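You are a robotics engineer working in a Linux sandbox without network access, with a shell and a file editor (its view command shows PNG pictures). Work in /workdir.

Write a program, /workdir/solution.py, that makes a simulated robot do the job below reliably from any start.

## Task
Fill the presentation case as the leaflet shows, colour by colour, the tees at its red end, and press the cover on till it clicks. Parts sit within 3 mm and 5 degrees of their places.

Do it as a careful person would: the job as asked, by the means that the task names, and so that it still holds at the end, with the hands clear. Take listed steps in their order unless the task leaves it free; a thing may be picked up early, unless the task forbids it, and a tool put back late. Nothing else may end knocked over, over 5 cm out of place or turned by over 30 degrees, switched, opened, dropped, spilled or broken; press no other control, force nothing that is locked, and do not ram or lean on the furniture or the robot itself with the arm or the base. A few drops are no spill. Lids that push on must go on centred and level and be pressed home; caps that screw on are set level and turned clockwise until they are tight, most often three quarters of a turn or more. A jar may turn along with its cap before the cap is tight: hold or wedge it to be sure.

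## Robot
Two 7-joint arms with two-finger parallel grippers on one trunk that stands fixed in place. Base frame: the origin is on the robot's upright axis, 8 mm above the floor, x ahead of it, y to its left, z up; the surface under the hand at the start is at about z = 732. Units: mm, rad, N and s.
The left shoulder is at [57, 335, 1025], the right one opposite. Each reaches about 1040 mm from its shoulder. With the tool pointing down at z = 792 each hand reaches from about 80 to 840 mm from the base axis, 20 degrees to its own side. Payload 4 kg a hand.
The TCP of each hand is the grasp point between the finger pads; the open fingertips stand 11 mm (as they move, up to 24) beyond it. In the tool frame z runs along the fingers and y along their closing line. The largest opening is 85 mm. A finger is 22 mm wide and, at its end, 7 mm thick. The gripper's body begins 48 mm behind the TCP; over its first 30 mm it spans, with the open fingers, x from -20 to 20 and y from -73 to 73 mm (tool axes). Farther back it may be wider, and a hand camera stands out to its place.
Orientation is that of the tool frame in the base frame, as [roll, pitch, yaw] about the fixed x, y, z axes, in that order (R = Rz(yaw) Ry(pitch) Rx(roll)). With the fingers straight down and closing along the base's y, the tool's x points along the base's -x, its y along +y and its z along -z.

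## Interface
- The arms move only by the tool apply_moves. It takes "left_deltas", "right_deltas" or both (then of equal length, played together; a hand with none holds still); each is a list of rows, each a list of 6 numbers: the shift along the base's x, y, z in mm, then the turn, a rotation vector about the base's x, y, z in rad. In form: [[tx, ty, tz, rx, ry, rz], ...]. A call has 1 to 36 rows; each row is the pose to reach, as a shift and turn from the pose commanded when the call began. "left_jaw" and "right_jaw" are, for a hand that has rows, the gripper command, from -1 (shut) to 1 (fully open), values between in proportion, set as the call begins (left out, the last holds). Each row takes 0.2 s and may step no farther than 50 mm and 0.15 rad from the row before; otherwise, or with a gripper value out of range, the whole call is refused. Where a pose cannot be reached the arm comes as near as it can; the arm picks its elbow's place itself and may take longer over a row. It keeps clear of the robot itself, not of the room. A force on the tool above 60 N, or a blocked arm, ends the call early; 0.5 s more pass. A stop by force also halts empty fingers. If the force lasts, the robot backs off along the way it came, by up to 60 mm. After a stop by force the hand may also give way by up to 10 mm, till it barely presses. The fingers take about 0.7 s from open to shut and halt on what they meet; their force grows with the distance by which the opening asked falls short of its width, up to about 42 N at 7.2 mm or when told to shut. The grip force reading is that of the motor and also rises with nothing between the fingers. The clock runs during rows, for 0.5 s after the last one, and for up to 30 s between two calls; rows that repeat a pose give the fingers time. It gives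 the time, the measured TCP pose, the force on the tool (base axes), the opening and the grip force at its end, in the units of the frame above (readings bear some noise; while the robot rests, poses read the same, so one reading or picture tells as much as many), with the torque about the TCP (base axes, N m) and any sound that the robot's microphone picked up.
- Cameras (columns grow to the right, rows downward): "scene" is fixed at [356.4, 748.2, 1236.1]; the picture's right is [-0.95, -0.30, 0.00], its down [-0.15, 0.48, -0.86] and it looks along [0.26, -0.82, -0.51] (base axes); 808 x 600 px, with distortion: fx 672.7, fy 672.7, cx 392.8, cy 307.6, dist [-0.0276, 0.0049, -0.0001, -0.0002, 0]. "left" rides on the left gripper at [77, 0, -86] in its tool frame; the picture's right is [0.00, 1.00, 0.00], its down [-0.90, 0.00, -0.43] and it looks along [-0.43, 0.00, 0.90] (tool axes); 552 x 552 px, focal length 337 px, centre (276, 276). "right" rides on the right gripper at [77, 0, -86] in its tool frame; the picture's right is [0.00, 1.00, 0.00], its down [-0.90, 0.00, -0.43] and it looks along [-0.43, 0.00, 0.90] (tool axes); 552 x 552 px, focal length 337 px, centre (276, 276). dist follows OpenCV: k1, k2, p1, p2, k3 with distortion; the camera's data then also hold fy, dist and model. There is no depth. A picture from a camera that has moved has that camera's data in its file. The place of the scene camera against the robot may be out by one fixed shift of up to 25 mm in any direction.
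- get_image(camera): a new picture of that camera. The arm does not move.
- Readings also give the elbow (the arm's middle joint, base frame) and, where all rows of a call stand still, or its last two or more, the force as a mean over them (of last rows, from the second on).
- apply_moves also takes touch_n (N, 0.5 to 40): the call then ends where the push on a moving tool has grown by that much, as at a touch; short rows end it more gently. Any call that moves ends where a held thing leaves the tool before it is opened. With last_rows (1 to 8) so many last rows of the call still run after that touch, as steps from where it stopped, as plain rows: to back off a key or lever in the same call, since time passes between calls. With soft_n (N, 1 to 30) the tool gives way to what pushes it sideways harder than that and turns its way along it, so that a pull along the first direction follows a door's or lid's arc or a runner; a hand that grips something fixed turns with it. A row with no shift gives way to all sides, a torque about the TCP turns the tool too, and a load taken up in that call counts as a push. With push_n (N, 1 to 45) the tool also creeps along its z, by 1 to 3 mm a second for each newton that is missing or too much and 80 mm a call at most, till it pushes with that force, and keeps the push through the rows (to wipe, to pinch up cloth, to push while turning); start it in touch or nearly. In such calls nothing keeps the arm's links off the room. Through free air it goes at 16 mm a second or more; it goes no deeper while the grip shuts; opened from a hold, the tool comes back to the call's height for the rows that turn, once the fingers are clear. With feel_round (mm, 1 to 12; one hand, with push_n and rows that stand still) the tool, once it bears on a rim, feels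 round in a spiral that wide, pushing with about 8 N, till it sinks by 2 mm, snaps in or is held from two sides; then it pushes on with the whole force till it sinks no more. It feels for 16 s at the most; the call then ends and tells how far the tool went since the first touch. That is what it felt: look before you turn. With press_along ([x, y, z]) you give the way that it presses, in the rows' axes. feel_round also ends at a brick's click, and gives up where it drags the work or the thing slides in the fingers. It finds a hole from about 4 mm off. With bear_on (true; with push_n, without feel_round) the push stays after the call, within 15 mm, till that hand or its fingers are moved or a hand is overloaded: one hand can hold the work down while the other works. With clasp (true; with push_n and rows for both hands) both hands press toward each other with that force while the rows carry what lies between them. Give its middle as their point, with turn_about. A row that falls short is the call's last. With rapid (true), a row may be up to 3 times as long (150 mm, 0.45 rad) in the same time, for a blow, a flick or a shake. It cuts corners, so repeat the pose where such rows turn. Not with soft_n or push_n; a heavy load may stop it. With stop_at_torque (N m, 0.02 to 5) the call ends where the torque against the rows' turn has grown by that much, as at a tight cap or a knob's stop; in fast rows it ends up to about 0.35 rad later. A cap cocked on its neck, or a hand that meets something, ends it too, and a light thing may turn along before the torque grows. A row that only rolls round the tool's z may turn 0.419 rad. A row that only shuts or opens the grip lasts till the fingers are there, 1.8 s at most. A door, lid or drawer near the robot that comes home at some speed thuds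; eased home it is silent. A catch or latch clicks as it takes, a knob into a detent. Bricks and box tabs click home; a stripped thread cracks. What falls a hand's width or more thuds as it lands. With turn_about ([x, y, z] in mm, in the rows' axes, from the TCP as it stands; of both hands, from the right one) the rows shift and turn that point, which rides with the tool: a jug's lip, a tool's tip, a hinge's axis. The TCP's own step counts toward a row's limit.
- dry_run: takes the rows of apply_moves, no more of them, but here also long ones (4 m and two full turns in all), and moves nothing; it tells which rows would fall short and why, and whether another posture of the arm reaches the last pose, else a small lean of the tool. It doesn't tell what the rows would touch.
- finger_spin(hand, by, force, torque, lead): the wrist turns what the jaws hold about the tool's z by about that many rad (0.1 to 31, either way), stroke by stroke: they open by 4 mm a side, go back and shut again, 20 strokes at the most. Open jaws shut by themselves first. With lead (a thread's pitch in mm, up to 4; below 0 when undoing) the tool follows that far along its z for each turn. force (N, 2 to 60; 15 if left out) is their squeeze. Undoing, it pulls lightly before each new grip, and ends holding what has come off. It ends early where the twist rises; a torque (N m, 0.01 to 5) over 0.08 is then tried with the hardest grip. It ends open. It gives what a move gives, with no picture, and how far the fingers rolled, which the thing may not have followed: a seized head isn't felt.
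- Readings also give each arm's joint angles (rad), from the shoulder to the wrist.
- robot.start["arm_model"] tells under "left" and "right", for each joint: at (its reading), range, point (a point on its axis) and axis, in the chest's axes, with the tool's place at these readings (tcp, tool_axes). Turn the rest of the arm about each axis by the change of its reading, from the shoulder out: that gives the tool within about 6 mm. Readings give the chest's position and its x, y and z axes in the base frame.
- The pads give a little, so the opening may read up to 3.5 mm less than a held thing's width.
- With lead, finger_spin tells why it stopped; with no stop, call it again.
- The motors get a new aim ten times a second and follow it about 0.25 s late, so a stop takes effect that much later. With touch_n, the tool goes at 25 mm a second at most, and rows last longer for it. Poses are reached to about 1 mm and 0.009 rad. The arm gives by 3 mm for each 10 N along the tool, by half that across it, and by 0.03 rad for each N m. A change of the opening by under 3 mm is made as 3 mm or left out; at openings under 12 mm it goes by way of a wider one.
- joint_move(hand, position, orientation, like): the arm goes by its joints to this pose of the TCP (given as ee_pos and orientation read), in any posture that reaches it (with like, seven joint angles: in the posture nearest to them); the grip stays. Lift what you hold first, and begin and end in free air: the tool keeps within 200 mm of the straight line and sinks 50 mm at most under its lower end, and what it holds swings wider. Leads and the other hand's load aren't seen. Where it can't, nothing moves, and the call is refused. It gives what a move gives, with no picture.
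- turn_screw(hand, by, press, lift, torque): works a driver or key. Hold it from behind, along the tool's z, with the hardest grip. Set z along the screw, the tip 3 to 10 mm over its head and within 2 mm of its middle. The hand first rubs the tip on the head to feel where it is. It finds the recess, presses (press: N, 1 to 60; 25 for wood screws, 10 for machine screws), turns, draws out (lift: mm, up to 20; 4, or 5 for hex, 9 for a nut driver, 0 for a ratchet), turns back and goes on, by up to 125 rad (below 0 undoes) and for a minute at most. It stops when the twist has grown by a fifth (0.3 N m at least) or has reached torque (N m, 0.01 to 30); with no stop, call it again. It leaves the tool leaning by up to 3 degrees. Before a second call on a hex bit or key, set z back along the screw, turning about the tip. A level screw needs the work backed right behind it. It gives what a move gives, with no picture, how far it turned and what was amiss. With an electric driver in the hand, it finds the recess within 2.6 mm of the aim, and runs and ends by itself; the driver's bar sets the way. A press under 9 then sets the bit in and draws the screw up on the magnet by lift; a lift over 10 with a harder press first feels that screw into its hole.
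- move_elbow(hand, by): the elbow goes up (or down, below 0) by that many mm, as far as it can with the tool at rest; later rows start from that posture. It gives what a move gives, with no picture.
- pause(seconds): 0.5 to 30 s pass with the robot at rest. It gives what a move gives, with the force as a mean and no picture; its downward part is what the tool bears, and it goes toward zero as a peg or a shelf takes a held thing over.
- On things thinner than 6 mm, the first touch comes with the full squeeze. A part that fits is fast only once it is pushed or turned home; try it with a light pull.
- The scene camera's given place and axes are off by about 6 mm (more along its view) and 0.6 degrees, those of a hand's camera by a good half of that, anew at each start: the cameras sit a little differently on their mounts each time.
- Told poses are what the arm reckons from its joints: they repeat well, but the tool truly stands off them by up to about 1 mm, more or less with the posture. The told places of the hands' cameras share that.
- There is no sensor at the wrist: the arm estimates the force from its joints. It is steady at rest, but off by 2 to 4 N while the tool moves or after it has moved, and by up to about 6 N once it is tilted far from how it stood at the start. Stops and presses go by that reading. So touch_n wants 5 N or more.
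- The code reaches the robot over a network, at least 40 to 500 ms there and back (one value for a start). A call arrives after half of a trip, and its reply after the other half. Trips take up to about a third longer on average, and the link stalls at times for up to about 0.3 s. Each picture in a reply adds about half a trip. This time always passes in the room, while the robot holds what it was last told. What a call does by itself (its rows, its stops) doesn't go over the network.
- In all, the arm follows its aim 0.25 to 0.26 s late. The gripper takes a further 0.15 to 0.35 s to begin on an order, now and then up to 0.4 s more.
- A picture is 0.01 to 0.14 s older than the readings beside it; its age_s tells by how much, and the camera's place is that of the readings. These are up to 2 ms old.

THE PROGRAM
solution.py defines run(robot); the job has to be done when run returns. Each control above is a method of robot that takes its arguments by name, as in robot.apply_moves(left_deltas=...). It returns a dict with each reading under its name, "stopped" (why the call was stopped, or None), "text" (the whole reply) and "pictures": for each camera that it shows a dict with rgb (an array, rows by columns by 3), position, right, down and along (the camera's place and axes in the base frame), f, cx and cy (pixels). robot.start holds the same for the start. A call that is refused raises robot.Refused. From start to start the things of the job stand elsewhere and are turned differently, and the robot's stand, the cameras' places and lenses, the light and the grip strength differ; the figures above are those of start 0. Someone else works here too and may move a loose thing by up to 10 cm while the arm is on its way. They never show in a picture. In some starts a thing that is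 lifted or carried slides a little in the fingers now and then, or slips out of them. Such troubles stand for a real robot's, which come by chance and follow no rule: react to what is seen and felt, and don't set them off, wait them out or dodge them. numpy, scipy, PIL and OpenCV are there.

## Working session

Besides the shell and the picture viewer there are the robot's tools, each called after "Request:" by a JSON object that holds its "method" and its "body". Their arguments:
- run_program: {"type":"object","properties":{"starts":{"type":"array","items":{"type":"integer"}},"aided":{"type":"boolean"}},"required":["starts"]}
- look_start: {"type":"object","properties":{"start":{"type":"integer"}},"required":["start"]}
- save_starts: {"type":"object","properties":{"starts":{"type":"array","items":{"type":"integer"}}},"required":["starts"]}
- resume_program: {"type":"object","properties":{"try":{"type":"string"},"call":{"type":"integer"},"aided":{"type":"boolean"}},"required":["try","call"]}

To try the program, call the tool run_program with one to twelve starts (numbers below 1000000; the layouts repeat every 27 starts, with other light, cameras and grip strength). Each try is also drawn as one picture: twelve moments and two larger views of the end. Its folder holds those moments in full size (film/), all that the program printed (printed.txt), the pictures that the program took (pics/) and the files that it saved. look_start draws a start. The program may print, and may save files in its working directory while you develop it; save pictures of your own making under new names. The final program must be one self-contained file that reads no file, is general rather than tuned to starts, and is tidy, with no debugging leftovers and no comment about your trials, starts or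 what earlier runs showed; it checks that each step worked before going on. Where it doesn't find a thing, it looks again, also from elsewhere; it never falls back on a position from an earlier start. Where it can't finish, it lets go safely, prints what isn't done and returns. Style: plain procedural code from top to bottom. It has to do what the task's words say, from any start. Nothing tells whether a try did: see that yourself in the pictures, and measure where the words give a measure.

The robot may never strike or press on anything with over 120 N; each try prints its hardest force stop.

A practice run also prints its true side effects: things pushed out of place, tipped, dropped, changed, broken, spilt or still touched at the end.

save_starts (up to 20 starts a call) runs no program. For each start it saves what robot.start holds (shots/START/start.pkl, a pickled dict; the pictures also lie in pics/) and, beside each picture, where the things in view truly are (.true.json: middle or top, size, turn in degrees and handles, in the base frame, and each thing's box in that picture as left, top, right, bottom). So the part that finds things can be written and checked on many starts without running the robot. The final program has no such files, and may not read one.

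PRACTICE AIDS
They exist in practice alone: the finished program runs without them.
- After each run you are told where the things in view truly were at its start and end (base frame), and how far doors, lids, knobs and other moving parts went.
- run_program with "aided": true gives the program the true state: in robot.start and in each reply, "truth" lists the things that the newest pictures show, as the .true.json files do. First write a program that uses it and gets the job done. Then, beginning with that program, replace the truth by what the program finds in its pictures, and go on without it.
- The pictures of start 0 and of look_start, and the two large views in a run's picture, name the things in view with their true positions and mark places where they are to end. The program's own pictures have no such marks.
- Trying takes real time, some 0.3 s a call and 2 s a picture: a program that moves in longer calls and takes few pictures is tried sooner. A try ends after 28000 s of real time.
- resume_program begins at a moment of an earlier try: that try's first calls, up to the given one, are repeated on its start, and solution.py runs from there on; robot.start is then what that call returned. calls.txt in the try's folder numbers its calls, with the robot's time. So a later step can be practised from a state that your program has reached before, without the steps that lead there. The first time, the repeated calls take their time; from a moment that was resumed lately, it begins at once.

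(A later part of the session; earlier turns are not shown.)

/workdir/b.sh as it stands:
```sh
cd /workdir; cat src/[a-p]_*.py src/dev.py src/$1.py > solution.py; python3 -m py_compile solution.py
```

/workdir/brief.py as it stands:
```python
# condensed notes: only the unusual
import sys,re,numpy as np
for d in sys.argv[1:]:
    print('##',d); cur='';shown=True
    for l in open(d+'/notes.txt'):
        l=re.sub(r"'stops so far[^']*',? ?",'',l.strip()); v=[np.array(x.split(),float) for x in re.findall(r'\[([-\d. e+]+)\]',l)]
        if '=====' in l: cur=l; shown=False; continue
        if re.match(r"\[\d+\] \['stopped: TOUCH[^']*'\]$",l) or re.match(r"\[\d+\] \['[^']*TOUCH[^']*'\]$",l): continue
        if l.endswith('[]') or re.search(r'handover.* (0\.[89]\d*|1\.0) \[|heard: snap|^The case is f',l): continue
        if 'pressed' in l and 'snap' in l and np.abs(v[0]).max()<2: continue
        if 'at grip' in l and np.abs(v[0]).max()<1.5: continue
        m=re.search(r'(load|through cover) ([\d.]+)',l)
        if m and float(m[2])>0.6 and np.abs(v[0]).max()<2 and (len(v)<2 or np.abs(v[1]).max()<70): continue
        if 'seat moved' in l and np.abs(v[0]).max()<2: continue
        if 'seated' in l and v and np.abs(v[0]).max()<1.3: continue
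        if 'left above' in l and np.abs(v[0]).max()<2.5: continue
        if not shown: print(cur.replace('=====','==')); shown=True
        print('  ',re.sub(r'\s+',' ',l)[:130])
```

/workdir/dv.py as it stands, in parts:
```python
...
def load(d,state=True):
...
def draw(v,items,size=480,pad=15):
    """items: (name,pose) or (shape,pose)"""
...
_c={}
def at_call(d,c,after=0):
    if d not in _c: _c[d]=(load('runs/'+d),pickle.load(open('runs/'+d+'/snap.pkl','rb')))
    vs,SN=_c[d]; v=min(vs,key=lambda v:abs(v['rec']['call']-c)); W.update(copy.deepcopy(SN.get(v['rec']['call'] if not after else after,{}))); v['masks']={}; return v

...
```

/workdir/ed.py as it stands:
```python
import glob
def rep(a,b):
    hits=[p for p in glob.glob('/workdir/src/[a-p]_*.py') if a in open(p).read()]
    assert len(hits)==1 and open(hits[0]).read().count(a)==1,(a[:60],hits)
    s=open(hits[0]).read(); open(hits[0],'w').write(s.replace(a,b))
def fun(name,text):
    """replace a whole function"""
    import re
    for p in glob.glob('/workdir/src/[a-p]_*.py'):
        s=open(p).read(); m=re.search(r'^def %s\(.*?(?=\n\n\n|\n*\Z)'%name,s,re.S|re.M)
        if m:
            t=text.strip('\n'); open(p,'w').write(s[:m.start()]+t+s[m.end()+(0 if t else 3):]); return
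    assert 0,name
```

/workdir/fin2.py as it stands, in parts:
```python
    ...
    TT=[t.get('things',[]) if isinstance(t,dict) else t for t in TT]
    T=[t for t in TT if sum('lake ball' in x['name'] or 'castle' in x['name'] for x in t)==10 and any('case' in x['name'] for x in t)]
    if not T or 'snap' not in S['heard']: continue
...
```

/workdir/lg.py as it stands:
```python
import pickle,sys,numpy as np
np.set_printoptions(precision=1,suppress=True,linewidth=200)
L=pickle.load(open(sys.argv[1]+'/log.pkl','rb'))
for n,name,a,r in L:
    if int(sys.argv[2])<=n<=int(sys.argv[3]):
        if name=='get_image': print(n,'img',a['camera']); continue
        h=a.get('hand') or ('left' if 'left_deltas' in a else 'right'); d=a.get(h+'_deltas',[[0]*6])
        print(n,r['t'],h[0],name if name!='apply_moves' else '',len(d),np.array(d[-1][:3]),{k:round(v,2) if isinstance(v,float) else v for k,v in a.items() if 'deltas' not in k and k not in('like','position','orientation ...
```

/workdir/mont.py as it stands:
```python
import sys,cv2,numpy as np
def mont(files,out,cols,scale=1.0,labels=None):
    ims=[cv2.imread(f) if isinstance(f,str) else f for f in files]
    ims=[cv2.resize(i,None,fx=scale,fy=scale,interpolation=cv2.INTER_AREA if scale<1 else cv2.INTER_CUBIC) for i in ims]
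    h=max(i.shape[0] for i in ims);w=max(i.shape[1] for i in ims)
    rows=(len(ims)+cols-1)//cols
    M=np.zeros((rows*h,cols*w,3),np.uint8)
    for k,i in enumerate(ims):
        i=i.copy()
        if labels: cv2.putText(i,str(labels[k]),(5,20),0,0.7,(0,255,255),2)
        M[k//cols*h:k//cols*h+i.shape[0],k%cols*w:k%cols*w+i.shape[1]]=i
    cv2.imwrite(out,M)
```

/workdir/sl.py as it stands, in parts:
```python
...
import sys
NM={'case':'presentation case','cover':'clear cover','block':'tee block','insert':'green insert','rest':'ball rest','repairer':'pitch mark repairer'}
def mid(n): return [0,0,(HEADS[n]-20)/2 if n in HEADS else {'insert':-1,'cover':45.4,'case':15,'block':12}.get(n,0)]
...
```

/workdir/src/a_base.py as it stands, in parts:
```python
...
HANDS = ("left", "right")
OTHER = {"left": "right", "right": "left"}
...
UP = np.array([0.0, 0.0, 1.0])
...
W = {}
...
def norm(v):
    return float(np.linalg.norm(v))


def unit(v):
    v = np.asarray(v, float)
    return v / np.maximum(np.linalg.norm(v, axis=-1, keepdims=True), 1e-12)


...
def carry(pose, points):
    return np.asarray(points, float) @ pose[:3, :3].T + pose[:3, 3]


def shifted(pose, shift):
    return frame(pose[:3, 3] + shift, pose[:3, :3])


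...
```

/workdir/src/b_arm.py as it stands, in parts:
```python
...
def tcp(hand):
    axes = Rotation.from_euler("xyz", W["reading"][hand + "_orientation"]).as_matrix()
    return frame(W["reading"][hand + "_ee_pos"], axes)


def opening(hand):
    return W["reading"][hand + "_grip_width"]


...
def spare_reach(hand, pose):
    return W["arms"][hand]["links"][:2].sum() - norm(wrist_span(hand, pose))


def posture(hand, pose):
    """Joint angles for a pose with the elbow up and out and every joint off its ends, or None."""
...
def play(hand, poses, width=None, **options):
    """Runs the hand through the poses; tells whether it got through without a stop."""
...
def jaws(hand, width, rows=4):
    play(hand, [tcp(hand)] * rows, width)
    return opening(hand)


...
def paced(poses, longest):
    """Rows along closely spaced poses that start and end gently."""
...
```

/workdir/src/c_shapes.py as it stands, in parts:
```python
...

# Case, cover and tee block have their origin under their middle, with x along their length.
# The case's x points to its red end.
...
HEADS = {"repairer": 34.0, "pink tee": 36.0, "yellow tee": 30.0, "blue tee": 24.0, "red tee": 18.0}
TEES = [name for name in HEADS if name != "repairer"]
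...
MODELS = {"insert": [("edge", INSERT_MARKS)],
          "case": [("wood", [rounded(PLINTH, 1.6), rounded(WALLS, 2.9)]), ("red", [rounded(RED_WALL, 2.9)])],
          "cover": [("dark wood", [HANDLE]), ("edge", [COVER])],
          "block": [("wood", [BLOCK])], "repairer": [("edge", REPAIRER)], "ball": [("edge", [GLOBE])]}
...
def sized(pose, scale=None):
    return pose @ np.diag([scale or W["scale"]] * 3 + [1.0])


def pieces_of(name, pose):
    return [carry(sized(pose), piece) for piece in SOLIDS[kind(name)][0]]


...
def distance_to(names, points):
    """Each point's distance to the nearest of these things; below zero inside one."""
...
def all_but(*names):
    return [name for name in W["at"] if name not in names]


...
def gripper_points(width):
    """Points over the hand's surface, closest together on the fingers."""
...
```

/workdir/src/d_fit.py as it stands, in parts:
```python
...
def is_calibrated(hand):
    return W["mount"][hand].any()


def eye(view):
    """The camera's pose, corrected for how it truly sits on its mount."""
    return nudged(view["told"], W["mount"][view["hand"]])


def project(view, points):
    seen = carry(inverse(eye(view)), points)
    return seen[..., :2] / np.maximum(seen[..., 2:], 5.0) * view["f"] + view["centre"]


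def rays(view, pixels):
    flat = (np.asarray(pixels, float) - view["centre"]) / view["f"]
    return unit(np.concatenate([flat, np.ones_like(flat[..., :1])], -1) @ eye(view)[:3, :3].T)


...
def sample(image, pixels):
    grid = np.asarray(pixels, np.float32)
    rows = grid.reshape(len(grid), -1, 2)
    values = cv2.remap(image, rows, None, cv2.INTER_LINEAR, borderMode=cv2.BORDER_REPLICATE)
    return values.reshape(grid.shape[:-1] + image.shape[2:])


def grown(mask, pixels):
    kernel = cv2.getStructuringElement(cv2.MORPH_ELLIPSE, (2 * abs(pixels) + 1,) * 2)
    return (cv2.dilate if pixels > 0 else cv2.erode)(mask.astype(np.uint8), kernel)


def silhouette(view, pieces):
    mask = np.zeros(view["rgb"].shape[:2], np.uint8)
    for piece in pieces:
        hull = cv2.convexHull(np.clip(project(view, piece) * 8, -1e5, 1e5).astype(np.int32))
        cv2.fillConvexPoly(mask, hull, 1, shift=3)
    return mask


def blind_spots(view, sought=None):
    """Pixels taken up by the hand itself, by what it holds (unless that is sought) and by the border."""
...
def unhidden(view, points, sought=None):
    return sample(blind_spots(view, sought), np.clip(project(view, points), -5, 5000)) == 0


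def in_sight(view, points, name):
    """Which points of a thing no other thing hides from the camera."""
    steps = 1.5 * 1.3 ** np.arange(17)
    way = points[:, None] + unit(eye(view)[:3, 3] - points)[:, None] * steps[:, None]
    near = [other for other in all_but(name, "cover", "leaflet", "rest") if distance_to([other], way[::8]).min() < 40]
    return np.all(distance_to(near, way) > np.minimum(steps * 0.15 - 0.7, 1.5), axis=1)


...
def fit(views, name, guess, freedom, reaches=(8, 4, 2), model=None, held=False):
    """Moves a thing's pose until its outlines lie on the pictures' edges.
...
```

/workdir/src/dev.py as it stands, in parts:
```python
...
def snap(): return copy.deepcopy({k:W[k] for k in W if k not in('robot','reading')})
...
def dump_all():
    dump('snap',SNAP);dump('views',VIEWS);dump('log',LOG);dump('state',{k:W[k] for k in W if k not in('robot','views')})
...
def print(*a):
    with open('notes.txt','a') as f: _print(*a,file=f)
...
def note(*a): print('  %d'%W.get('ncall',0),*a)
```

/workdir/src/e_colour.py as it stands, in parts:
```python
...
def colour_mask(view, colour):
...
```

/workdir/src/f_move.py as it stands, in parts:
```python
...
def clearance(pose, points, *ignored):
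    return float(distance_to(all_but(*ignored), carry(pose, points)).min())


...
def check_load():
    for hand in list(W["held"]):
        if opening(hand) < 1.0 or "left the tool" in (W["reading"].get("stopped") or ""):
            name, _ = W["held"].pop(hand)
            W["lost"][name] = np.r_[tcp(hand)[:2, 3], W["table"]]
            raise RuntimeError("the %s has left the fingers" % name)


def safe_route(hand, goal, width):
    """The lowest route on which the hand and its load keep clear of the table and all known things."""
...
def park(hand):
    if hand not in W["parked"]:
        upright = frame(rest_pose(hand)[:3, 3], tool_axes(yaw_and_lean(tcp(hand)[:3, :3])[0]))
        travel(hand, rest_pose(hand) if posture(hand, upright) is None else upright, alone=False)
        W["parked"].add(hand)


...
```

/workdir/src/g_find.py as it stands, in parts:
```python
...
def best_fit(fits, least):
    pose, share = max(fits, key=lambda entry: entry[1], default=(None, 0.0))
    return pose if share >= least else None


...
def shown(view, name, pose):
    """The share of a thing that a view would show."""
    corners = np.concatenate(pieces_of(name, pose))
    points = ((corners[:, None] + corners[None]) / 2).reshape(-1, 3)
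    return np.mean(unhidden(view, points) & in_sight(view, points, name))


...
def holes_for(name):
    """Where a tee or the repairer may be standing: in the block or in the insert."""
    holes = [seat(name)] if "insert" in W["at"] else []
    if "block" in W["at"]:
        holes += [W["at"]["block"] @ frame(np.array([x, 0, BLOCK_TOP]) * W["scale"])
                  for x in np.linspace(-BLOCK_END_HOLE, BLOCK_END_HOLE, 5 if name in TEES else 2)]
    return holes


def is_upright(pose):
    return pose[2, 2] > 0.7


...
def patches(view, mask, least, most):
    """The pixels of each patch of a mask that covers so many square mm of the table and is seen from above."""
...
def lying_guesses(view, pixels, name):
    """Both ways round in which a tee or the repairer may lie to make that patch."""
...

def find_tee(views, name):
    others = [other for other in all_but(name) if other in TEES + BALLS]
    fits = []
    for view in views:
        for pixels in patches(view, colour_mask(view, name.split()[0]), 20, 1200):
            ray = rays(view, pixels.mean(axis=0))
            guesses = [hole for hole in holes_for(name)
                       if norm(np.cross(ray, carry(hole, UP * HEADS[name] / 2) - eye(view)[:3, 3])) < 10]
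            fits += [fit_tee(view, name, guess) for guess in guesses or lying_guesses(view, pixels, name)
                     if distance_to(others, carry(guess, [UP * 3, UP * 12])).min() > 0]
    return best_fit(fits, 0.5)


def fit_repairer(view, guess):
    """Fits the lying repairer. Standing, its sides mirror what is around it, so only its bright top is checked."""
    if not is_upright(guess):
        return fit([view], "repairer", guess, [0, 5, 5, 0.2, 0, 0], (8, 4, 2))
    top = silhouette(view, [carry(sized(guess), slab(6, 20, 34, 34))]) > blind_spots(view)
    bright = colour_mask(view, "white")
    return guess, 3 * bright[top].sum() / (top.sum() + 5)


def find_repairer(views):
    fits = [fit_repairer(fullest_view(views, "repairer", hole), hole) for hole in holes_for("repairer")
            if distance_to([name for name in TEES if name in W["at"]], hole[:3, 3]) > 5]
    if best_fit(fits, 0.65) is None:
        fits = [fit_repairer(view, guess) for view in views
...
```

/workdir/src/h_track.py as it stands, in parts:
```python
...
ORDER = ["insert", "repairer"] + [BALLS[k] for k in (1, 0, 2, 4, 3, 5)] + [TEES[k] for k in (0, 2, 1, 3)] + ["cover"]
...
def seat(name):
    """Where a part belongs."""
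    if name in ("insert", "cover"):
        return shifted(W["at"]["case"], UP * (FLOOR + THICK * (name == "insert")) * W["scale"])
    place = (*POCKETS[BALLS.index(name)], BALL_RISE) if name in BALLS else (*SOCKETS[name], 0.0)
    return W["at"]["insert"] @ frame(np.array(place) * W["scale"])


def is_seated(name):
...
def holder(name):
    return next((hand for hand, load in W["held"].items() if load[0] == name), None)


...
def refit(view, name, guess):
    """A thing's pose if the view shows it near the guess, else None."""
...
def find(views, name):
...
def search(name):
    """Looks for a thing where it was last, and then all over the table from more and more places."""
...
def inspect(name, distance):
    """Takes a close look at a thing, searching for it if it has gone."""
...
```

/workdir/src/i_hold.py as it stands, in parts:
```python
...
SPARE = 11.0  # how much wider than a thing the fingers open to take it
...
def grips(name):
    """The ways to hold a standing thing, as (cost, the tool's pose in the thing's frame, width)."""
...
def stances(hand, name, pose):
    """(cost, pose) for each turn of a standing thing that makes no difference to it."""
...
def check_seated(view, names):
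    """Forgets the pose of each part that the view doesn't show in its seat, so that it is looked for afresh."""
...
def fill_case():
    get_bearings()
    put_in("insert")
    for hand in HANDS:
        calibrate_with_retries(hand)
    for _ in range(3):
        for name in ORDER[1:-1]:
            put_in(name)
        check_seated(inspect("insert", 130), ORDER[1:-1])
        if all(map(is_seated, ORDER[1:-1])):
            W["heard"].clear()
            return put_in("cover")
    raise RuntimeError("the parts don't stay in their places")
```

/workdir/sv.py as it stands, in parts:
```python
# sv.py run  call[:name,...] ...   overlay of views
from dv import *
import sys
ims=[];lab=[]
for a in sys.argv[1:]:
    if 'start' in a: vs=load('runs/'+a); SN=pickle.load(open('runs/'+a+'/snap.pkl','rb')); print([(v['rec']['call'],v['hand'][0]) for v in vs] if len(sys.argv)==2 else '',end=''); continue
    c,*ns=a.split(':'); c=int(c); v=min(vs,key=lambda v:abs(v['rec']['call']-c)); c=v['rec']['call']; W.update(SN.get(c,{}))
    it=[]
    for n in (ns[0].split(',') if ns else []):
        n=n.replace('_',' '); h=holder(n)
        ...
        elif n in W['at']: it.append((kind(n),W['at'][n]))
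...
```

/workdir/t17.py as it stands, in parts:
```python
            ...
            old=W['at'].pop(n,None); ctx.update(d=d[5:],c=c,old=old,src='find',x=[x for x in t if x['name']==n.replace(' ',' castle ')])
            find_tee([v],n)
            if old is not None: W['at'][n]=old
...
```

```bash
cd /workdir && cat > /tmp/e.py <<'E'
import sys,re,glob; sys.path.insert(0,'/workdir')
from ed import *
fun('fit_tee','''
def in_plain_view(view, name, pose):
    """Tells whether a tee or the repairer at that pose would be clear of other things and mostly in view."""
    axis = carry(sized(pose), np.outer(np.linspace(3 if is_upright(pose) else -15, HEADS[name] - 2, 10), UP))
    return (np.mean(unhidden(view, axis) & in_sight(view, axis, name)) > 0.65
            and distance_to(all_but(name, "leaflet", "rest"), axis).min() > 0)


def fit_tee(view, name, guess):
    """Fits a standing or lying tee; the share also counts how well it matches its patch of colour."""
    colour, shape = MODELS[name][0]
    upright = is_upright(guess)
    shape = shape[2 * upright:]
    freedom = [3, 3, 0, 0.01, 0.01, 0] if upright else [0, 5, 5, 0.2, 0, 0]
    rough = fit([view], name, guess, freedom, (8, 4), [(colour, shape)])[0]
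    pose, share = max((fit([view], name, start, freedom, (3, 2), [("edge", shape)]) for start in (rough, guess)),
                      key=lambda entry: entry[1])
    inside = silhouette(view, [carry(sized(pose), piece) for piece in shape])
    near = grown(inside, int(np.sqrt(inside.sum()) / 3) + 2) > blind_spots(view, name)
    inside, pixels, coloured = inside[near] > 0, view["rgb"][near], colour_mask(view, colour)[near]
    if inside.sum() < 30 or inside.all() or coloured[inside].mean() < 0.2 or not in_plain_view(view, name, pose):
        return pose, 0.0
    contrast = np.linalg.norm(unit(pixels) - unit(np.median(pixels[inside], axis=0)), axis=1)
    patch = contrast < 0.6 * np.percentile(contrast[~inside], 60)
    if upright:
        return pose, share * max(patch[inside].mean(), coloured[inside].mean())
    return pose, share * np.sum(inside & patch) / np.sum(inside | patch) * min(coloured[inside].mean() / 0.6, 1)
''')
fun('find_tee','''
def find_tee(views, name):
    fits = []
    for view in views:
        for pixels in patches(view, colour_mask(view, name.split()[0]), 25, 1200):
            ray = rays(view, pixels.mean(axis=0))
            guesses = [hole for hole in holes_for(name)
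                       if norm(np.cross(ray, carry(hole, UP * HEADS[name] / 2) - eye(view)[:3, 3])) < 10]
            fits += [fit_tee(view, name, guess) for guess in guesses or lying_guesses(view, pixels, name)]
    return best_fit(fits, 0.53)
''')
rep('''        check_seated(inspect("insert", 130), ORDER[1:-1])
''','''        check_seated(inspect("insert", 130), ORDER[1:-1])
        for name in ORDER[1:-1]:
            if name not in W["at"]:
                search(name)
''')
E
python3 /tmp/e.py; sh b.sh x5; cat > t16.py <<'E'
# find from scratch in every view: hits, misses, false finds
from dv import *
import sys,collections
C=collections.Counter(); bad=[]; low=[]
names=[n.replace('_',' ') for n in sys.argv[1].split(',')] if sys.argv[1]!='tees' else TEES
for d in sys.argv[2:]:
    vs=load(d); SN=pickle.load(open(d+'/snap.pkl','rb'))
    for v in vs:
        c=v['rec']['call']; W.update(copy.deepcopy(SN[max(c,28)]))
        if holder('cover') or holder('insert') or 'snap' in W['heard'] or c>290 or OTHER[v['hand']] in W['held']: continue
        t=v['rec']['truth'] or []; t=t.get('things',[]) if isinstance(t,dict) else t
        for n in names:
            if holder(n) or not is_calibrated(v['hand']): continue
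            tn={'repairer':'pitch mark repairer','cover':'clear cover','block':'tee block'}.get(n) or (n.split()[0]+' lake ball' if 'ball' in n else n.replace(' ',' castle '))
            x=[x for x in t if x['name']==tn]; mid=UP*((HEADS[n]-20)/2 if n in HEADS else {'cover':45.4,'block':12}.get(n,0))
            old=W['at'].pop(n,None); P=find([v],n)
            if old is not None: W['at'][n]=old
            vis=False
            if old is not None and x and min(norm(carry(sized(old),mid)-y['centre']) for y in x)<8:
                vis=(in_plain_view(v,n,old) if n in HEADS else shown(v,n,old)>(0.6 if 'ball' in n else 0.8)) and unit(eye(v)[:3,3]-old[:3,3])[2]>0.75
            if P is None:
                C[n,'miss']+=int(vis)
                if vis: low.append('%s:%d:%s'%(d[5:].replace('start',''),c,n[:3]))
            elif x and min(norm(carry(sized(P),mid)-y['centre']) for y in x)<6 and (old is None or norm((old-P)[:3,3])>30 or old[:3,2]@P[:3,2]>0.9): C[n,'hit']+=1
            else: C[n,'false']+=1; bad.append((d[5:],c,n,is_upright(P),P[:3,3].round(),bool(vis)))
            if n in ORDER[1:-1] and is_seated('insert') and not is_seated(n) and refit(v,n,seat(n)) is not None: C[n,'empty']+=1; bad.append((d[5:],c,n,'EMPTY SEAT'))
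        v['masks']={}
print(sorted(C.items())); print(low[:14])
for b in bad[::max(1,len(bad)//10)]: print(*b)
E
cat > both.sh <<'E'
(python3 t16.py $1 runs/018* runs/019_start{5,6} > /tmp/o1 2>&1 &  python3 t16.py $1 runs/019_start{8,1?,2?} > /tmp/o2 2>&1; wait); cat /tmp/o1 /tmp/o2
E
bash both.sh tees; bash both.sh repairer
```

```text
[(('blue tee', 'hit'), 86), (('blue tee', 'miss'), 1), (('pink tee', 'hit'), 73), (('pink tee', 'miss'), 8), (('red tee', 'hit'), 70), (('red tee', 'miss'), 1), (('yellow tee', 'hit'), 65), (('yellow tee', 'miss'), 0)]
['018_13:173:pin', '018_17:173:pin', '018_17:262:pin', '018_2:28:red', '018_3:174:pin', '018_4:173:pin', '018_4:187:pin', '018_4:189:blu', '018_4:246:pin', '018_4:276:pin']
[(('blue tee', 'hit'), 122), (('blue tee', 'miss'), 0), (('pink tee', 'hit'), 89), (('pink tee', 'miss'), 4), (('red tee', 'hit'), 64), (('red tee', 'miss'), 0), (('yellow tee', 'hit'), 59), (('yellow tee', 'miss'), 0)]
['019_12:174:pin', '019_20:180:pin', '019_20:241:pin', '019_21:184:pin']
[(('repairer', 'empty'), 2), (('repairer', 'false'), 15), (('repairer', 'hit'), 175), (('repairer', 'miss'), 1)]
['018_22:26:rep']
018_start13 14 repairer False [602. 234. 741.] False
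018_start16 10 repairer False [672. 302. 745.] False
018_start16 59 repairer True [452.  28. 774.] False
018_start16 59 repairer EMPTY SEAT
018_start17 59 repairer False [701. 182. 753.] False
018_start17 161 repairer True [ 741. -243.  772.] False
018_start17 234 repairer True [ 741. -244.  772.] False
018_start2 28 repairer True [457. 305. 764.] False
018_start2 62 repairer True [478.  36. 777.] False
018_start2 62 repairer EMPTY SEAT
018_start3 76 repairer False [685. 214. 744.] False
018_start3 162 repairer False [ 682. -295.  744.] False
018_start3 176 repairer False [ 684. -328.  744.] False
018_start4 26 repairer False [485.  32. 749.] False
018_start4 218 repairer True [ 721. -219.  769.] False
019_start5 258 repairer False [ 941. -225.  753.] False
019_start6 26 repairer True [466. 446. 771.] False
[(('repairer', 'false'), 14), (('repairer', 'hit'), 175), (('repairer', 'miss'), 1)]
['019_10:26:rep']
019_start10 24 repairer True [329. 308. 751.] False
019_start11 12 repairer True [824.  -1. 771.] True
019_start11 24 repairer False [763. 341. 752.] False
019_start14 18 repairer False [694. 104. 743.] False
019_start14 68 repairer False [643. 123. 733.] False
019_start15 24 repairer True [434. 305. 758.] False
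019_start15 168 repairer False [ 522. -217.  808.] False
019_start19 10 repairer False [633. 252. 745.] False
019_start19 12 repairer False [658. 142. 745.] False
019_start19 78 repairer False [792. 221. 736.] False
019_start19 235 repairer True [ 755. -398.  755.] False
019_start20 22 repairer True [425. 201. 761.] False
019_start20 24 repairer True [425. 201. 761.] False
019_start20 59 repairer False [ 815. -196.  744.] False
```

```bash
cd /workdir && cat > /tmp/q.py <<'E'
import sys; sys.path.insert(0,'/workdir')
from dv import *
import dv
ims=[];lab=[]
for d,c in [('018_start16',59),('018_start17',161),('018_start2',62),('018_start4',218),('019_start19',235),('019_start11',12),('018_start3',162),('018_start4',26),('019_start5',258),('019_start14',68),('019_start15',168),('019_start19',78),('019_start20',59),('018_start3',76),('018_start17',61),('019_start19',63),('018_start16',73),('019_start10',245)]:
    v=at_call(d,c,max(c,28)); W['at'].pop('repairer',None); P=find([v],'repairer'); dv._c.clear()
    if P is None: continue
    ims.append(draw(v,[('repairer',P)],220,25)); lab.append('%d %.2f'%(c,fit_repairer(v,P)[1]))
mont(ims,'tmp/a.png',6,1,lab)
E
python3 /tmp/q.py; grep -l "repairer has left" runs/*/notes.txt runs/*/printed.txt
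```

```text
(no output)
```

View /workdir/tmp/a.png

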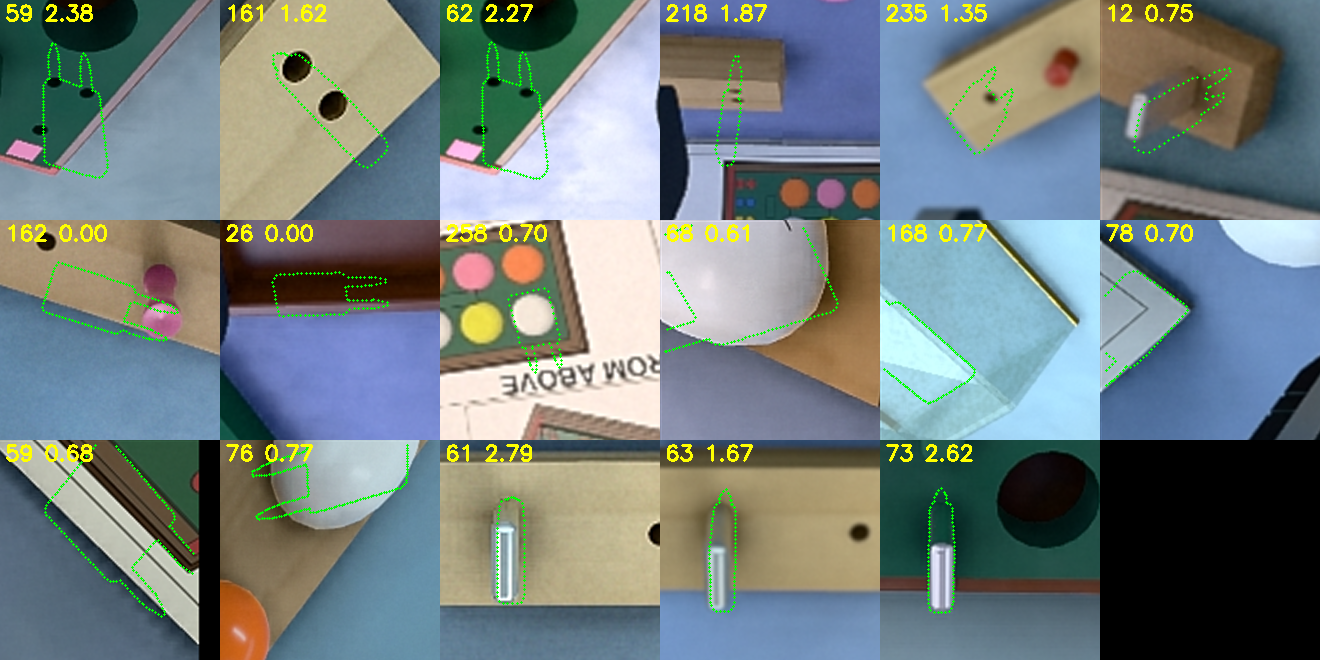

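```bash
cd /workdir && cat > /tmp/e.py <<'E'
import sys,re,glob; sys.path.insert(0,'/workdir')
from ed import *
fun('find_tee','''
def find_tee(views, name):
    fits = []
    for view in views:
        mask = colour_mask(view, name.split()[0])
        guesses = [hole for hole in holes_for(name) if np.any(silhouette(view, pieces_of(name, hole)) & mask)]
        guesses += [guess for pixels in patches(view, mask, 50, 1200) for guess in lying_guesses(view, pixels, name)]
        fits += [fit_tee(view, name, guess) for guess in guesses]
    return best_fit(fits, 0.53)
''')
fun('fit_repairer','''
def fit_repairer(view, guess):
    """Fits the lying repairer. Standing, its sides mirror what is around it, so only its bright top is checked."""
    if not is_upright(guess):
        pose, share = fit([view], "repairer", guess, [0, 5, 5, 0.2, 0, 0], (8, 4, 2))
        return pose, share * in_plain_view(view, "repairer", pose)
    strips = carry(sized(guess), [np.linspace([x, -8, 34], [x, 8, 34], 9) for x in range(-11, 12)])
    colours = sample(view["rgb"], project(view, strips))
    top = colours[8:15]
    contrast = np.minimum(*(np.linalg.norm(top - beside, axis=2) for beside in (colours[:7], colours[16:])))
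    bright = sample(colour_mask(view, "white"), project(view, strips[8:15])) & unhidden(view, strips[8:15])
    return guess, 1.3 * np.mean(bright & (contrast > 0.15 * np.linalg.norm(top, axis=2)), axis=1).max()
''')
E
python3 /tmp/e.py; sh b.sh x5; bash both.sh tees; bash both.sh repairer; python3 - <<'E'
import json,glob,collections
C=collections.Counter()
for d in sorted(glob.glob('/workdir/shots/*')):
    T={}
    for f in glob.glob(d+'/pics/*.true.json'):
        t=json.load(open(f)); t=t.get('things',[]) if isinstance(t,dict) else t
        for x in t: T[x['name']]=x
    for n,x in T.items():
        if 'castle' in n or 'repairer' in n: C[n[:5],x['tilt']>20]+=1
print(C)
E
grep -A1 "===== repairer" runs/019_start{5,6,10,19,21}/notes.txt
```

```text
[(('blue tee', 'hit'), 86), (('blue tee', 'miss'), 1), (('pink tee', 'hit'), 89), (('pink tee', 'miss'), 0), (('red tee', 'hit'), 71), (('red tee', 'miss'), 1), (('yellow tee', 'false'), 1), (('yellow tee', 'hit'), 72), (('yellow tee', 'miss'), 0)]
['018_2:28:red', '018_4:189:blu']
018_start17 61 yellow tee False [ 755. -401.  777.] False
[(('blue tee', 'hit'), 122), (('blue tee', 'miss'), 0), (('pink tee', 'hit'), 96), (('pink tee', 'miss'), 0), (('red tee', 'hit'), 64), (('red tee', 'miss'), 0), (('yellow tee', 'hit'), 61), (('yellow tee', 'miss'), 0)]
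[]
[(('repairer', 'false'), 3), (('repairer', 'hit'), 171), (('repairer', 'miss'), 3)]
['018_2:242:rep', '018_22:26:rep', '018_22:89:rep']
018_start16 10 repairer False [673. 323. 745.] False
018_start2 28 repairer False [446. 179. 746.] False
019_start5 258 repairer False [ 941. -225.  753.] False
[(('repairer', 'false'), 7), (('repairer', 'hit'), 166), (('repairer', 'miss'), 3)]
['019_10:26:rep', '019_10:195:rep', '019_12:89:rep']
019_start11 12 repairer True [824.  -1. 771.] True
019_start15 168 repairer False [ 537. -194.  808.] False
019_start19 10 repairer False [633. 252. 745.] False
019_start19 12 repairer False [658. 142. 745.] False
019_start19 78 repairer False [792. 221. 736.] False
019_start19 235 repairer True [ 755. -398.  755.] False
019_start20 59 repairer False [ 815. -196.  744.] False
Counter({('pitch', False): 32, ('yello', False): 32, ('pink ', False): 32, ('blue ', True): 31, ('red c', True): 28, ('red c', False): 3, ('blue ', False): 1})
runs/019_start5/notes.txt:  59 ===== repairer 136.6
runs/019_start5/notes.txt-  63 at grip right [-0.1  -0.12 -0.33] lean 0.0
--
runs/019_start6/notes.txt:  76 ===== repairer 155.9
runs/019_start6/notes.txt-  80 at grip right [ 0.13 -0.54  0.39] lean 0.0
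--
runs/019_start10/notes.txt:  59 ===== repairer 105.8
runs/019_start10/notes.txt-  63 at grip right [0.16 0.17 0.1 ] lean 0.0
--
runs/019_start19/notes.txt:  61 ===== repairer 122.4
runs/019_start19/notes.txt-  65 at grip right [0.11 0.47 0.45] lean 0.0
--
runs/019_start21/notes.txt:  67 ===== repairer 153.0
runs/019_start21/notes.txt-  71 at grip right [-0.01 -0.19  0.07] lean 0.0
```

```bash
cd /workdir && cat > src/x7.py <<'E'
_run=run
_travel=travel
_put_in=put_in
CFG=eval(open('/workdir/drop.txt').read())
def travel(hand,goal,width=None,alone=True):
    if hand in W['held'] and W['held'][hand][0] in CFG['drop']:
        u=CFG['drop'].pop(W['held'][hand][0]); park(OTHER[hand]); W['parked'].discard(hand)
        rows=paced(safe_route(hand,goal,0.0),26); u=u if u is not None else (W['reading']['t']*7.13)%1
        play(hand,rows[:max(1,int(len(rows)*u))]); note('DROP',u,tcp(hand)[:3,3]); jaws(hand,opening(hand)+10); jaws(hand,0.0); check_load()
    return _travel(hand,goal,width,alone)
def put_in(name):
    _put_in(name)
    if name==CFG['last']: raise RuntimeError('TEST OVER')
def run(robot):
    try: _run(robot)
    except Exception:
        import traceback; print(traceback.format_exc()); raise
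    finally: note('END',W['reading']['t']); dump_all()
E
echo "dict(drop={'repairer':None},last='repairer')" > drop.txt; sh b.sh x7
```

```text
(no output)
```

Request:
{"method": "run_program", "body": {"starts": [23,24,25,26], "aided": true}}

```text
start 23: the program ran to its end; ended at 191 s after 97 calls; force stops 0; side effects: none; picture: runs/020_start23/film.png
truly, at the start (base frame, mm): presentation case middle [668.0, -46.0, 764.0], turned 21.0 degrees; green insert middle [475.0, 161.0, 770.0], turned -179.0 degrees; white lake ball middle [799.0, 226.0, 777.0], turned 78.0 degrees; yellow lake ball middle [729.0, 283.0, 777.0], turned 79.0 degrees; white lake ball middle [743.0, 155.0, 777.0], turned 78.0 degrees; orange lake ball middle [736.0, 219.0, 777.0], turned 79.0 degrees; pink lake ball middle [806.0, 161.0, 777.0], turned 77.0 degrees; orange lake ball middle [792.0, 290.0, 777.0], turned 80.0 degrees; pitch mark repairer middle [767.0, -217.0, 780.0], turned -88.0 degrees; red castle tee middle [773.0, -346.0, 772.0], turned -88.0 degrees; blue castle tee middle [763.0, -162.0, 755.0], turned 6.0 degrees; yellow castle tee middle [774.0, -389.0, 778.0], turned -88.0 degrees; pink castle tee middle [771.0, -304.0, 781.0], turned -88.0 degrees; clear cover middle [563.0, -308.0, 794.0], turned 161.0 degrees; tee block middle [771.0, -303.0, 761.0], turned -88.0 degrees
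truly, at the end (base frame, mm): presentation case middle [669.0, -46.0, 764.0], turned 21.0 degrees; green insert middle [668.0, -46.0, 782.0], turned 21.0 degrees; white lake ball middle [799.0, 226.0, 777.0], turned 78.0 degrees; yellow lake ball middle [729.0, 283.0, 777.0], turned 79.0 degrees; white lake ball middle [743.0, 155.0, 777.0], turned 78.0 degrees; orange lake ball middle [736.0, 219.0, 777.0], turned 79.0 degrees; pink lake ball middle [806.0, 161.0, 777.0], turned 77.0 degrees; orange lake ball middle [792.0, 290.0, 777.0], turned 80.0 degrees; pitch mark repairer middle [767.0, -217.0, 780.0], turned -88.0 degrees; red castle tee middle [773.0, -346.0, 772.0], turned -88.0 degrees; blue castle tee middle [763.0, -162.0, 755.0], turned 6.0 degrees; yellow castle tee middle [774.0, -389.0, 778.0], turned -88.0 degrees; pink castle tee middle [771.0, -304.0, 781.0], turned -88.0 degrees; clear cover middle [563.0, -308.0, 794.0], turned 161.0 degrees

start 24: the program ran to its end; ended at 312 s after 141 calls; force stops 0; side effects: none; picture: runs/020_start24/film.png
truly, at the start (base frame, mm): presentation case middle [470.0, 12.0, 749.0], turned -27.0 degrees; green insert middle [506.0, 272.0, 755.0], turned 158.0 degrees; white lake ball middle [779.0, 248.0, 762.0], turned 74.0 degrees; yellow lake ball middle [711.0, 311.0, 762.0], turned 73.0 degrees; white lake ball middle [715.0, 181.0, 762.0], turned 74.0 degrees; orange lake ball middle [713.0, 246.0, 762.0], turned 74.0 degrees; pink lake ball middle [780.0, 183.0, 762.0], turned 75.0 degrees; orange lake ball middle [777.0, 313.0, 762.0], turned 72.0 degrees; pitch mark repairer middle [680.0, -221.0, 764.0], turned -109.0 degrees; red castle tee middle [819.0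, -295.0, 741.0], turned -180.0 degrees; blue castle tee middle [749.0, -81.0, 741.0], turned -156.0 degrees; yellow castle tee middle [626.0, -379.0, 762.0], turned -109.0 degrees; pink castle tee middle [653.0, -301.0, 765.0], turned -109.0 degrees; clear cover middle [458.0, -265.0, 778.0], turned 111.0 degrees; tee block middle [653.0, -301.0, 747.0], turned -109.0 degrees
truly, at the end (base frame, mm): presentation case middle [471.0, 12.0, 749.0], turned -27.0 degrees; green insert middle [471.0, 12.0, 766.0], turned -27.0 degrees; white lake ball middle [779.0, 248.0, 762.0], turned 74.0 degrees; yellow lake ball middle [711.0, 311.0, 762.0], turned 73.0 degrees; white lake ball middle [715.0, 181.0, 762.0], turned 74.0 degrees; orange lake ball middle [713.0, 246.0, 762.0], turned 74.0 degrees; pink lake ball middle [780.0, 183.0, 762.0], turned 75.0 degrees; orange lake ball middle [777.0, 313.0, 762.0], turned 72.0 degrees; pitch mark repairer middle [614.0, 73.0, 739.0], turned 43.0 degrees; red castle tee middle [819.0, -295.0, 741.0], turned -180.0 degrees; blue castle tee middle [749.0, -81.0, 741.0], turned -156.0 degrees; yellow castle tee middle [626.0, -380.0, 762.0], turned -109.0 degrees; pink castle tee middle [652.0, -302.0, 765.0], turned -109.0 degrees; clear cover middle [458.0, -265.0, 778.0], turned 111.0 degrees; tee block middle [652.0, -302.0, 747.0], turned -109.0 degrees

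start 25: the program ran to its end; ended at 304 s after 141 calls; force stops 0; side effects: none; picture: runs/020_start25/film.png
truly, at the start (base frame, mm): presentation case middle [495.0, -13.0, 759.0], turned -180.0 degrees; green insert middle [420.0, 245.0, 764.0], turned -83.0 degrees; white lake ball middle [694.0, 294.0, 771.0], turned 88.0 degrees; yellow lake ball middle [615.0, 342.0, 771.0], turned 88.0 degrees; white lake ball middle [652.0, 211.0, 771.0], turned 88.0 degrees; orange lake ball middle [633.0, 276.0, 771.0], turned 88.0 degrees; pink lake ball middle [713.0, 229.0, 771.0], turned 88.0 degrees; orange lake ball middle [675.0, 359.0, 771.0], turned 88.0 degrees; pitch mark repairer middle [702.0, -115.0, 774.0], turned -83.0 degrees; red castle tee middle [643.0, -269.0, 750.0], turned 48.0 degrees; blue castle tee middle [682.0, -176.0, 750.0], turned -166.0 degrees; yellow castle tee middle [722.0, -285.0, 772.0], turned -83.0 degrees; pink castle tee middle [712.0, -201.0, 775.0], turned -83.0 degrees; clear cover middle [461.0, -252.0, 788.0], turned -171.0 degrees; ball rest middle [664.0, 285.0, 749.0], turned -74.0 degrees; tee block middle [712.0, -201.0, 756.0], turned -83.0 degrees
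truly, at the end (base frame, mm): presentation case middle [495.0, -13.0, 759.0], turned -180.0 degrees; green insert middle [496.0, -13.0, 776.0], turned -180.0 degrees; white lake ball middle [694.0, 294.0, 771.0], turned 88.0 degrees; yellow lake ball middle [615.0, 342.0, 771.0], turned 88.0 degrees; white lake ball middle [652.0, 211.0, 771.0], turned 88.0 degrees; orange lake ball middle [633.0, 276.0, 771.0], turned 88.0 degrees; pink lake ball middle [713.0, 229.0, 771.0], turned 88.0 degrees; orange lake ball middle [675.0, 359.0, 771.0], turned 88.0 degrees; pitch mark repairer middle [489.0, -101.0, 760.0], turned -150.0 degrees; red castle tee middle [643.0, -269.0, 750.0], turned 48.0 degrees; blue castle tee middle [680.0, -176.0, 750.0], turned -166.0 degrees; yellow castle tee middle [722.0, -285.0, 772.0], turned -83.0 degrees; clear cover middle [461.0, -252.0, 788.0], turned -171.0 degrees; ball rest middle [664.0, 285.0, 749.0], turned -74.0 degrees

start 26: the program ran to its end; ended at 227 s after 100 calls; force stops 0; side effects: none; picture: runs/020_start26/film.png
truly, at the start (base frame, mm): presentation case middle [607.0, -114.0, 747.0], turned 179.0 degrees; green insert middle [421.0, 189.0, 753.0], turned -54.0 degrees; white lake ball middle [729.0, 221.0, 760.0], turned 77.0 degrees; yellow lake ball middle [661.0, 281.0, 760.0], turned 82.0 degrees; white lake ball middle [673.0, 149.0, 760.0], turned 72.0 degrees; orange lake ball middle [667.0, 215.0, 760.0], turned 77.0 degrees; pink lake ball middle [735.0, 155.0, 760.0], turned 79.0 degrees; orange lake ball middle [723.0, 286.0, 760.0], turned 76.0 degrees; pitch mark repairer middle [743.0, -223.0, 763.0], turned -87.0 degrees; red castle tee middle [784.0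, -281.0, 739.0], turned 175.0 degrees; blue castle tee middle [623.0, -253.0, 739.0], turned -2.0 degrees; yellow castle tee middle [753.0, -390.0, 761.0], turned -87.0 degrees; pink castle tee middle [748.0, -307.0, 763.0], turned -87.0 degrees; clear cover middle [568.0, -422.0, 776.0], turned -108.0 degrees; ball rest middle [698.0, 218.0, 738.0], turned -85.0 degrees; tee block middle [748.0, -307.0, 745.0], turned -87.0 degrees
truly, at the end (base frame, mm): presentation case middle [607.0, -115.0, 747.0], turned 180.0 degrees; green insert middle [608.0, -115.0, 764.0], turned 180.0 degrees; white lake ball middle [729.0, 221.0, 760.0], turned 77.0 degrees; white lake ball middle [673.0, 149.0, 760.0], turned 72.0 degrees; orange lake ball middle [667.0, 215.0, 760.0], turned 77.0 degrees; pink lake ball middle [735.0, 155.0, 760.0], turned 79.0 degrees; orange lake ball middle [723.0, 286.0, 760.0], turned 76.0 degrees; pitch mark repairer middle [554.0, -151.0, 772.0], turned 0.0 degrees; red castle tee middle [784.0, -281.0, 739.0], turned 175.0 degrees; blue castle tee middle [623.0, -253.0, 739.0], turned -2.0 degrees; yellow castle tee middle [753.0, -390.0, 761.0], turned -87.0 degrees; pink castle tee middle [748.0, -308.0, 763.0], turned -87.0 degrees; clear cover middle [568.0, -422.0, 776.0], turned -108.0 degrees
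```

```bash
cd /workdir && for s in 23 24 25 26; do python3 brief.py runs/020_start$s | uniq -c | cut -c1-140; python3 sv.py 020_start$s | tr -d "(),'" | cut -c90-; echo; done
```

```text
      1 ## runs/020_start23
      1 28 == insert 60.1
      1    [40] ['left hand out of reach, approached as far as the arm can: row 3 (row 3: joint 4 at its end (1 is at the shoulder); short b
      1    40 ease [ 0.1 1. -0.2] [-4.17 2.74 -0.36]
      1    Trying again: the insert didn't go home
      1 80 == repairer 164.6
      8    Trying again: no hand can get at the repairer
      1    Giving up: the repairer could not be put in its place
      1    Not in place: repairer, yellow ball 2, white ball 1, white ball 3, pink ball 5, orange ball 4, orange ball 6, pink tee, blue tee,
      1    97 END 190.5
68 r 70 r 72 r 74 r 76 r 78 r 80 r 82 r 84 r 86 r 88 r 90 r 92 r 94 r 96 r]

      1 ## runs/020_start24
      1 62 == repairer 116.4
      1    69 DROP 0.9360000000000355 [535.5 17.1 880.4]
      1    Trying again: the repairer has left the fingers
      1    Trying again: the repairer was not seen under the hand
      6    Trying again: no hand can get at the repairer
      1    Giving up: the repairer could not be put in its place
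      1    Not in place: repairer, yellow ball 2, white ball 1, white ball 3, pink ball 5, orange ball 4, orange ball 6, pink tee, blue tee,
      1    141 END 312.4
56 r 58 r 60 r 62 r 64 r 74 l 77 l 80 r 83 r 87 l 89 l 93 r 95 r 97 r 99 r 102 r 105 r 107 r 110 r 113 r 116 r 119 r 122 r 125 r 128 r 131 r 134 r 137 r 140 r]

      1 ## runs/020_start25
      1    24 not seen blue tee
      1 59 == repairer 113.3
      1    67 DROP 0.7699999999999818 [489.2 -62.7 892.1]
      1    Trying again: the repairer has left the fingers
      1    Trying again: the repairer was not seen under the hand
      1    Trying again: the fingers missed the repairer
      2    Trying again: the repairer was not seen under the hand
      1    Trying again: the fingers missed the repairer
      2    Trying again: the repairer was not seen under the hand
      1    Giving up: the repairer could not be put in its place
      1    Not in place: repairer, yellow ball 2, white ball 1, white ball 3, pink ball 5, orange ball 4, orange ball 6, pink tee, blue tee,
      1    141 END 304.1
3 r 55 r 57 r 59 r 62 r 71 r 74 r 77 r 79 r 81 r 84 r 86 r 94 r 97 r 99 r 102 r 105 r 108 r 110 r 112 r 114 r 121 r 124 r 126 r 129 r 132 r 134 r 137 r 140 r]

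      1 ## runs/020_start26
      1 26 == insert 58.1
      1    Trying again: the insert is not where it was
      1 63 == repairer 133.1
      1    70 DROP 0.4149999999999636 [ 692.6 -207.1 881.3]
      1    [71] ['heard: thud']
      1    Trying again: the repairer has left the fingers
      1    Giving up: TEST OVER
      1    Not in place: yellow ball 2, white ball 1, white ball 3, pink ball 5, orange ball 4, orange ball 6, pink tee, blue tee, yellow te
      1    100 END 226.8
3 r 55 r 57 r 59 r 61 r 63 r 65 r 74 r 76 r 93 l 99 l]
```

```bash
cd /workdir && cat > /tmp/q.py <<'E'
import sys; sys.path.insert(0,'/workdir')
from dv import *
v=at_call('020_start23',80); n='repairer'; print(W['at'][n][:3,3],seat(n)[:3,3],W['at']['leaflet'][:3,3],W['arms']['right']['links'],W['arms']['right']['range'][3])
for h in HANDS:
  for cost,grip,w in grips(n):
    o=[]
    for P,ww in ((W['at'][n],w+SPARE),(seat(n),w+6)):
        o.append(max((round(spare_reach(h,shifted(s@grip,UP*60))),round(spare_reach(h,s@grip)),round(clearance(s@grip,gripper_points(ww),n),1),posture(h,s@grip) is not None) for _,s in stances(h,n,P)))
    if h=='right' and (grip[0,2]+grip[1,2])>-0.01: print(h,round(cost,1),round(w),o)
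E
python3 /tmp/q.py; python3 lg.py runs/020_start23 35 41 | cut -c1-120; python3 sv.py 020_start24 74:repairer:40 95:repairer:40 99:repairer:40 140:repairer:40 020_start25 71:repairer:40 86:repairer:40 020_start26 74:repairer:40 76:repairer:40
```

```text
[ 771.26 -220.38  770.56] [706.23   6.63 782.24] [ 878.08 -165.74  749.68] [420.78 314.45 309.5 ] [0.03 2.53]
right 0 7 [(-1, 9, 18.5, True), (-13, -1, 18.4, False)]
right 0.3 7 [(30, 41, 18.5, True), (-10, 1, 18.4, False)]
right 0.6 7 [(63, 74, 18.5, True), (-8, 3, 18.4, False)]
right 0.9 7 [(96, 107, 18.5, True), (-6, 4, 18.4, False)]
right 1.3 7 [(135, 145, 18.5, True), (-5, 4, 18.4, False)]
right 1.5 21 [(-1, 9, 19.2, True), (-13, -1, 7.7, False)]
right 1.7 7 [(176, 185, 17.9, True), (-5, 2, 18.4, False)]
right 1.8 21 [(2, 12, 19.2, True), (19, 31, 8.3, True)]
right 2.1 21 [(4, 14, 19.2, True), (51, 63, 8.5, True)]
right 2.4 21 [(5, 15, 19.1, True), (84, 96, 8.7, True)]
right 2.8 21 [(6, 14, 19.1, True), (123, 135, 8.9, True)]
right 3.2 21 [(5, 12, 19.1, True), (165, 175, 9.2, True)]
35 77.3 l  22 [ 216.5 -141.4   60.4] {} [637.8, 21.4, 887.2] F [-0.3, 1.8, -0.6] w 11.5 40.0 
36 79.6 l  8 [ 81.9 -53.   -0.9] {} [719.9, -31.2, 885.5] F [0.1, 1.2, -0.8] w 11.5 39.8 
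37 img left
38 83.0 l  10 [ -0.8   0.2 -44. ] {'touch_n': 9} [718.7, -31.4, 841.6] F [1.0, 1.8, 1.2] w 11.5 39.2 
39 85.3 l  7 [  0.4   0.4 -11.6] {'touch_n': 8} [719.5, -31.6, 829.9] F [0.9, 1.3, 0.3] w 11.5 40.3 
40 87.1 l  4 [ 5.6 -2.   0.1] {'touch_n': 14} [720.9, -30.9, 829.6] F [0.1, 1.0, -0.2] w 11.5 39.9 
41 89.8 l  10 [ 0.  0. 40.] {} [721.3, -31.8, 869.4] F [0.7, 1.5, 0.4] w 11.5 39.4 
```

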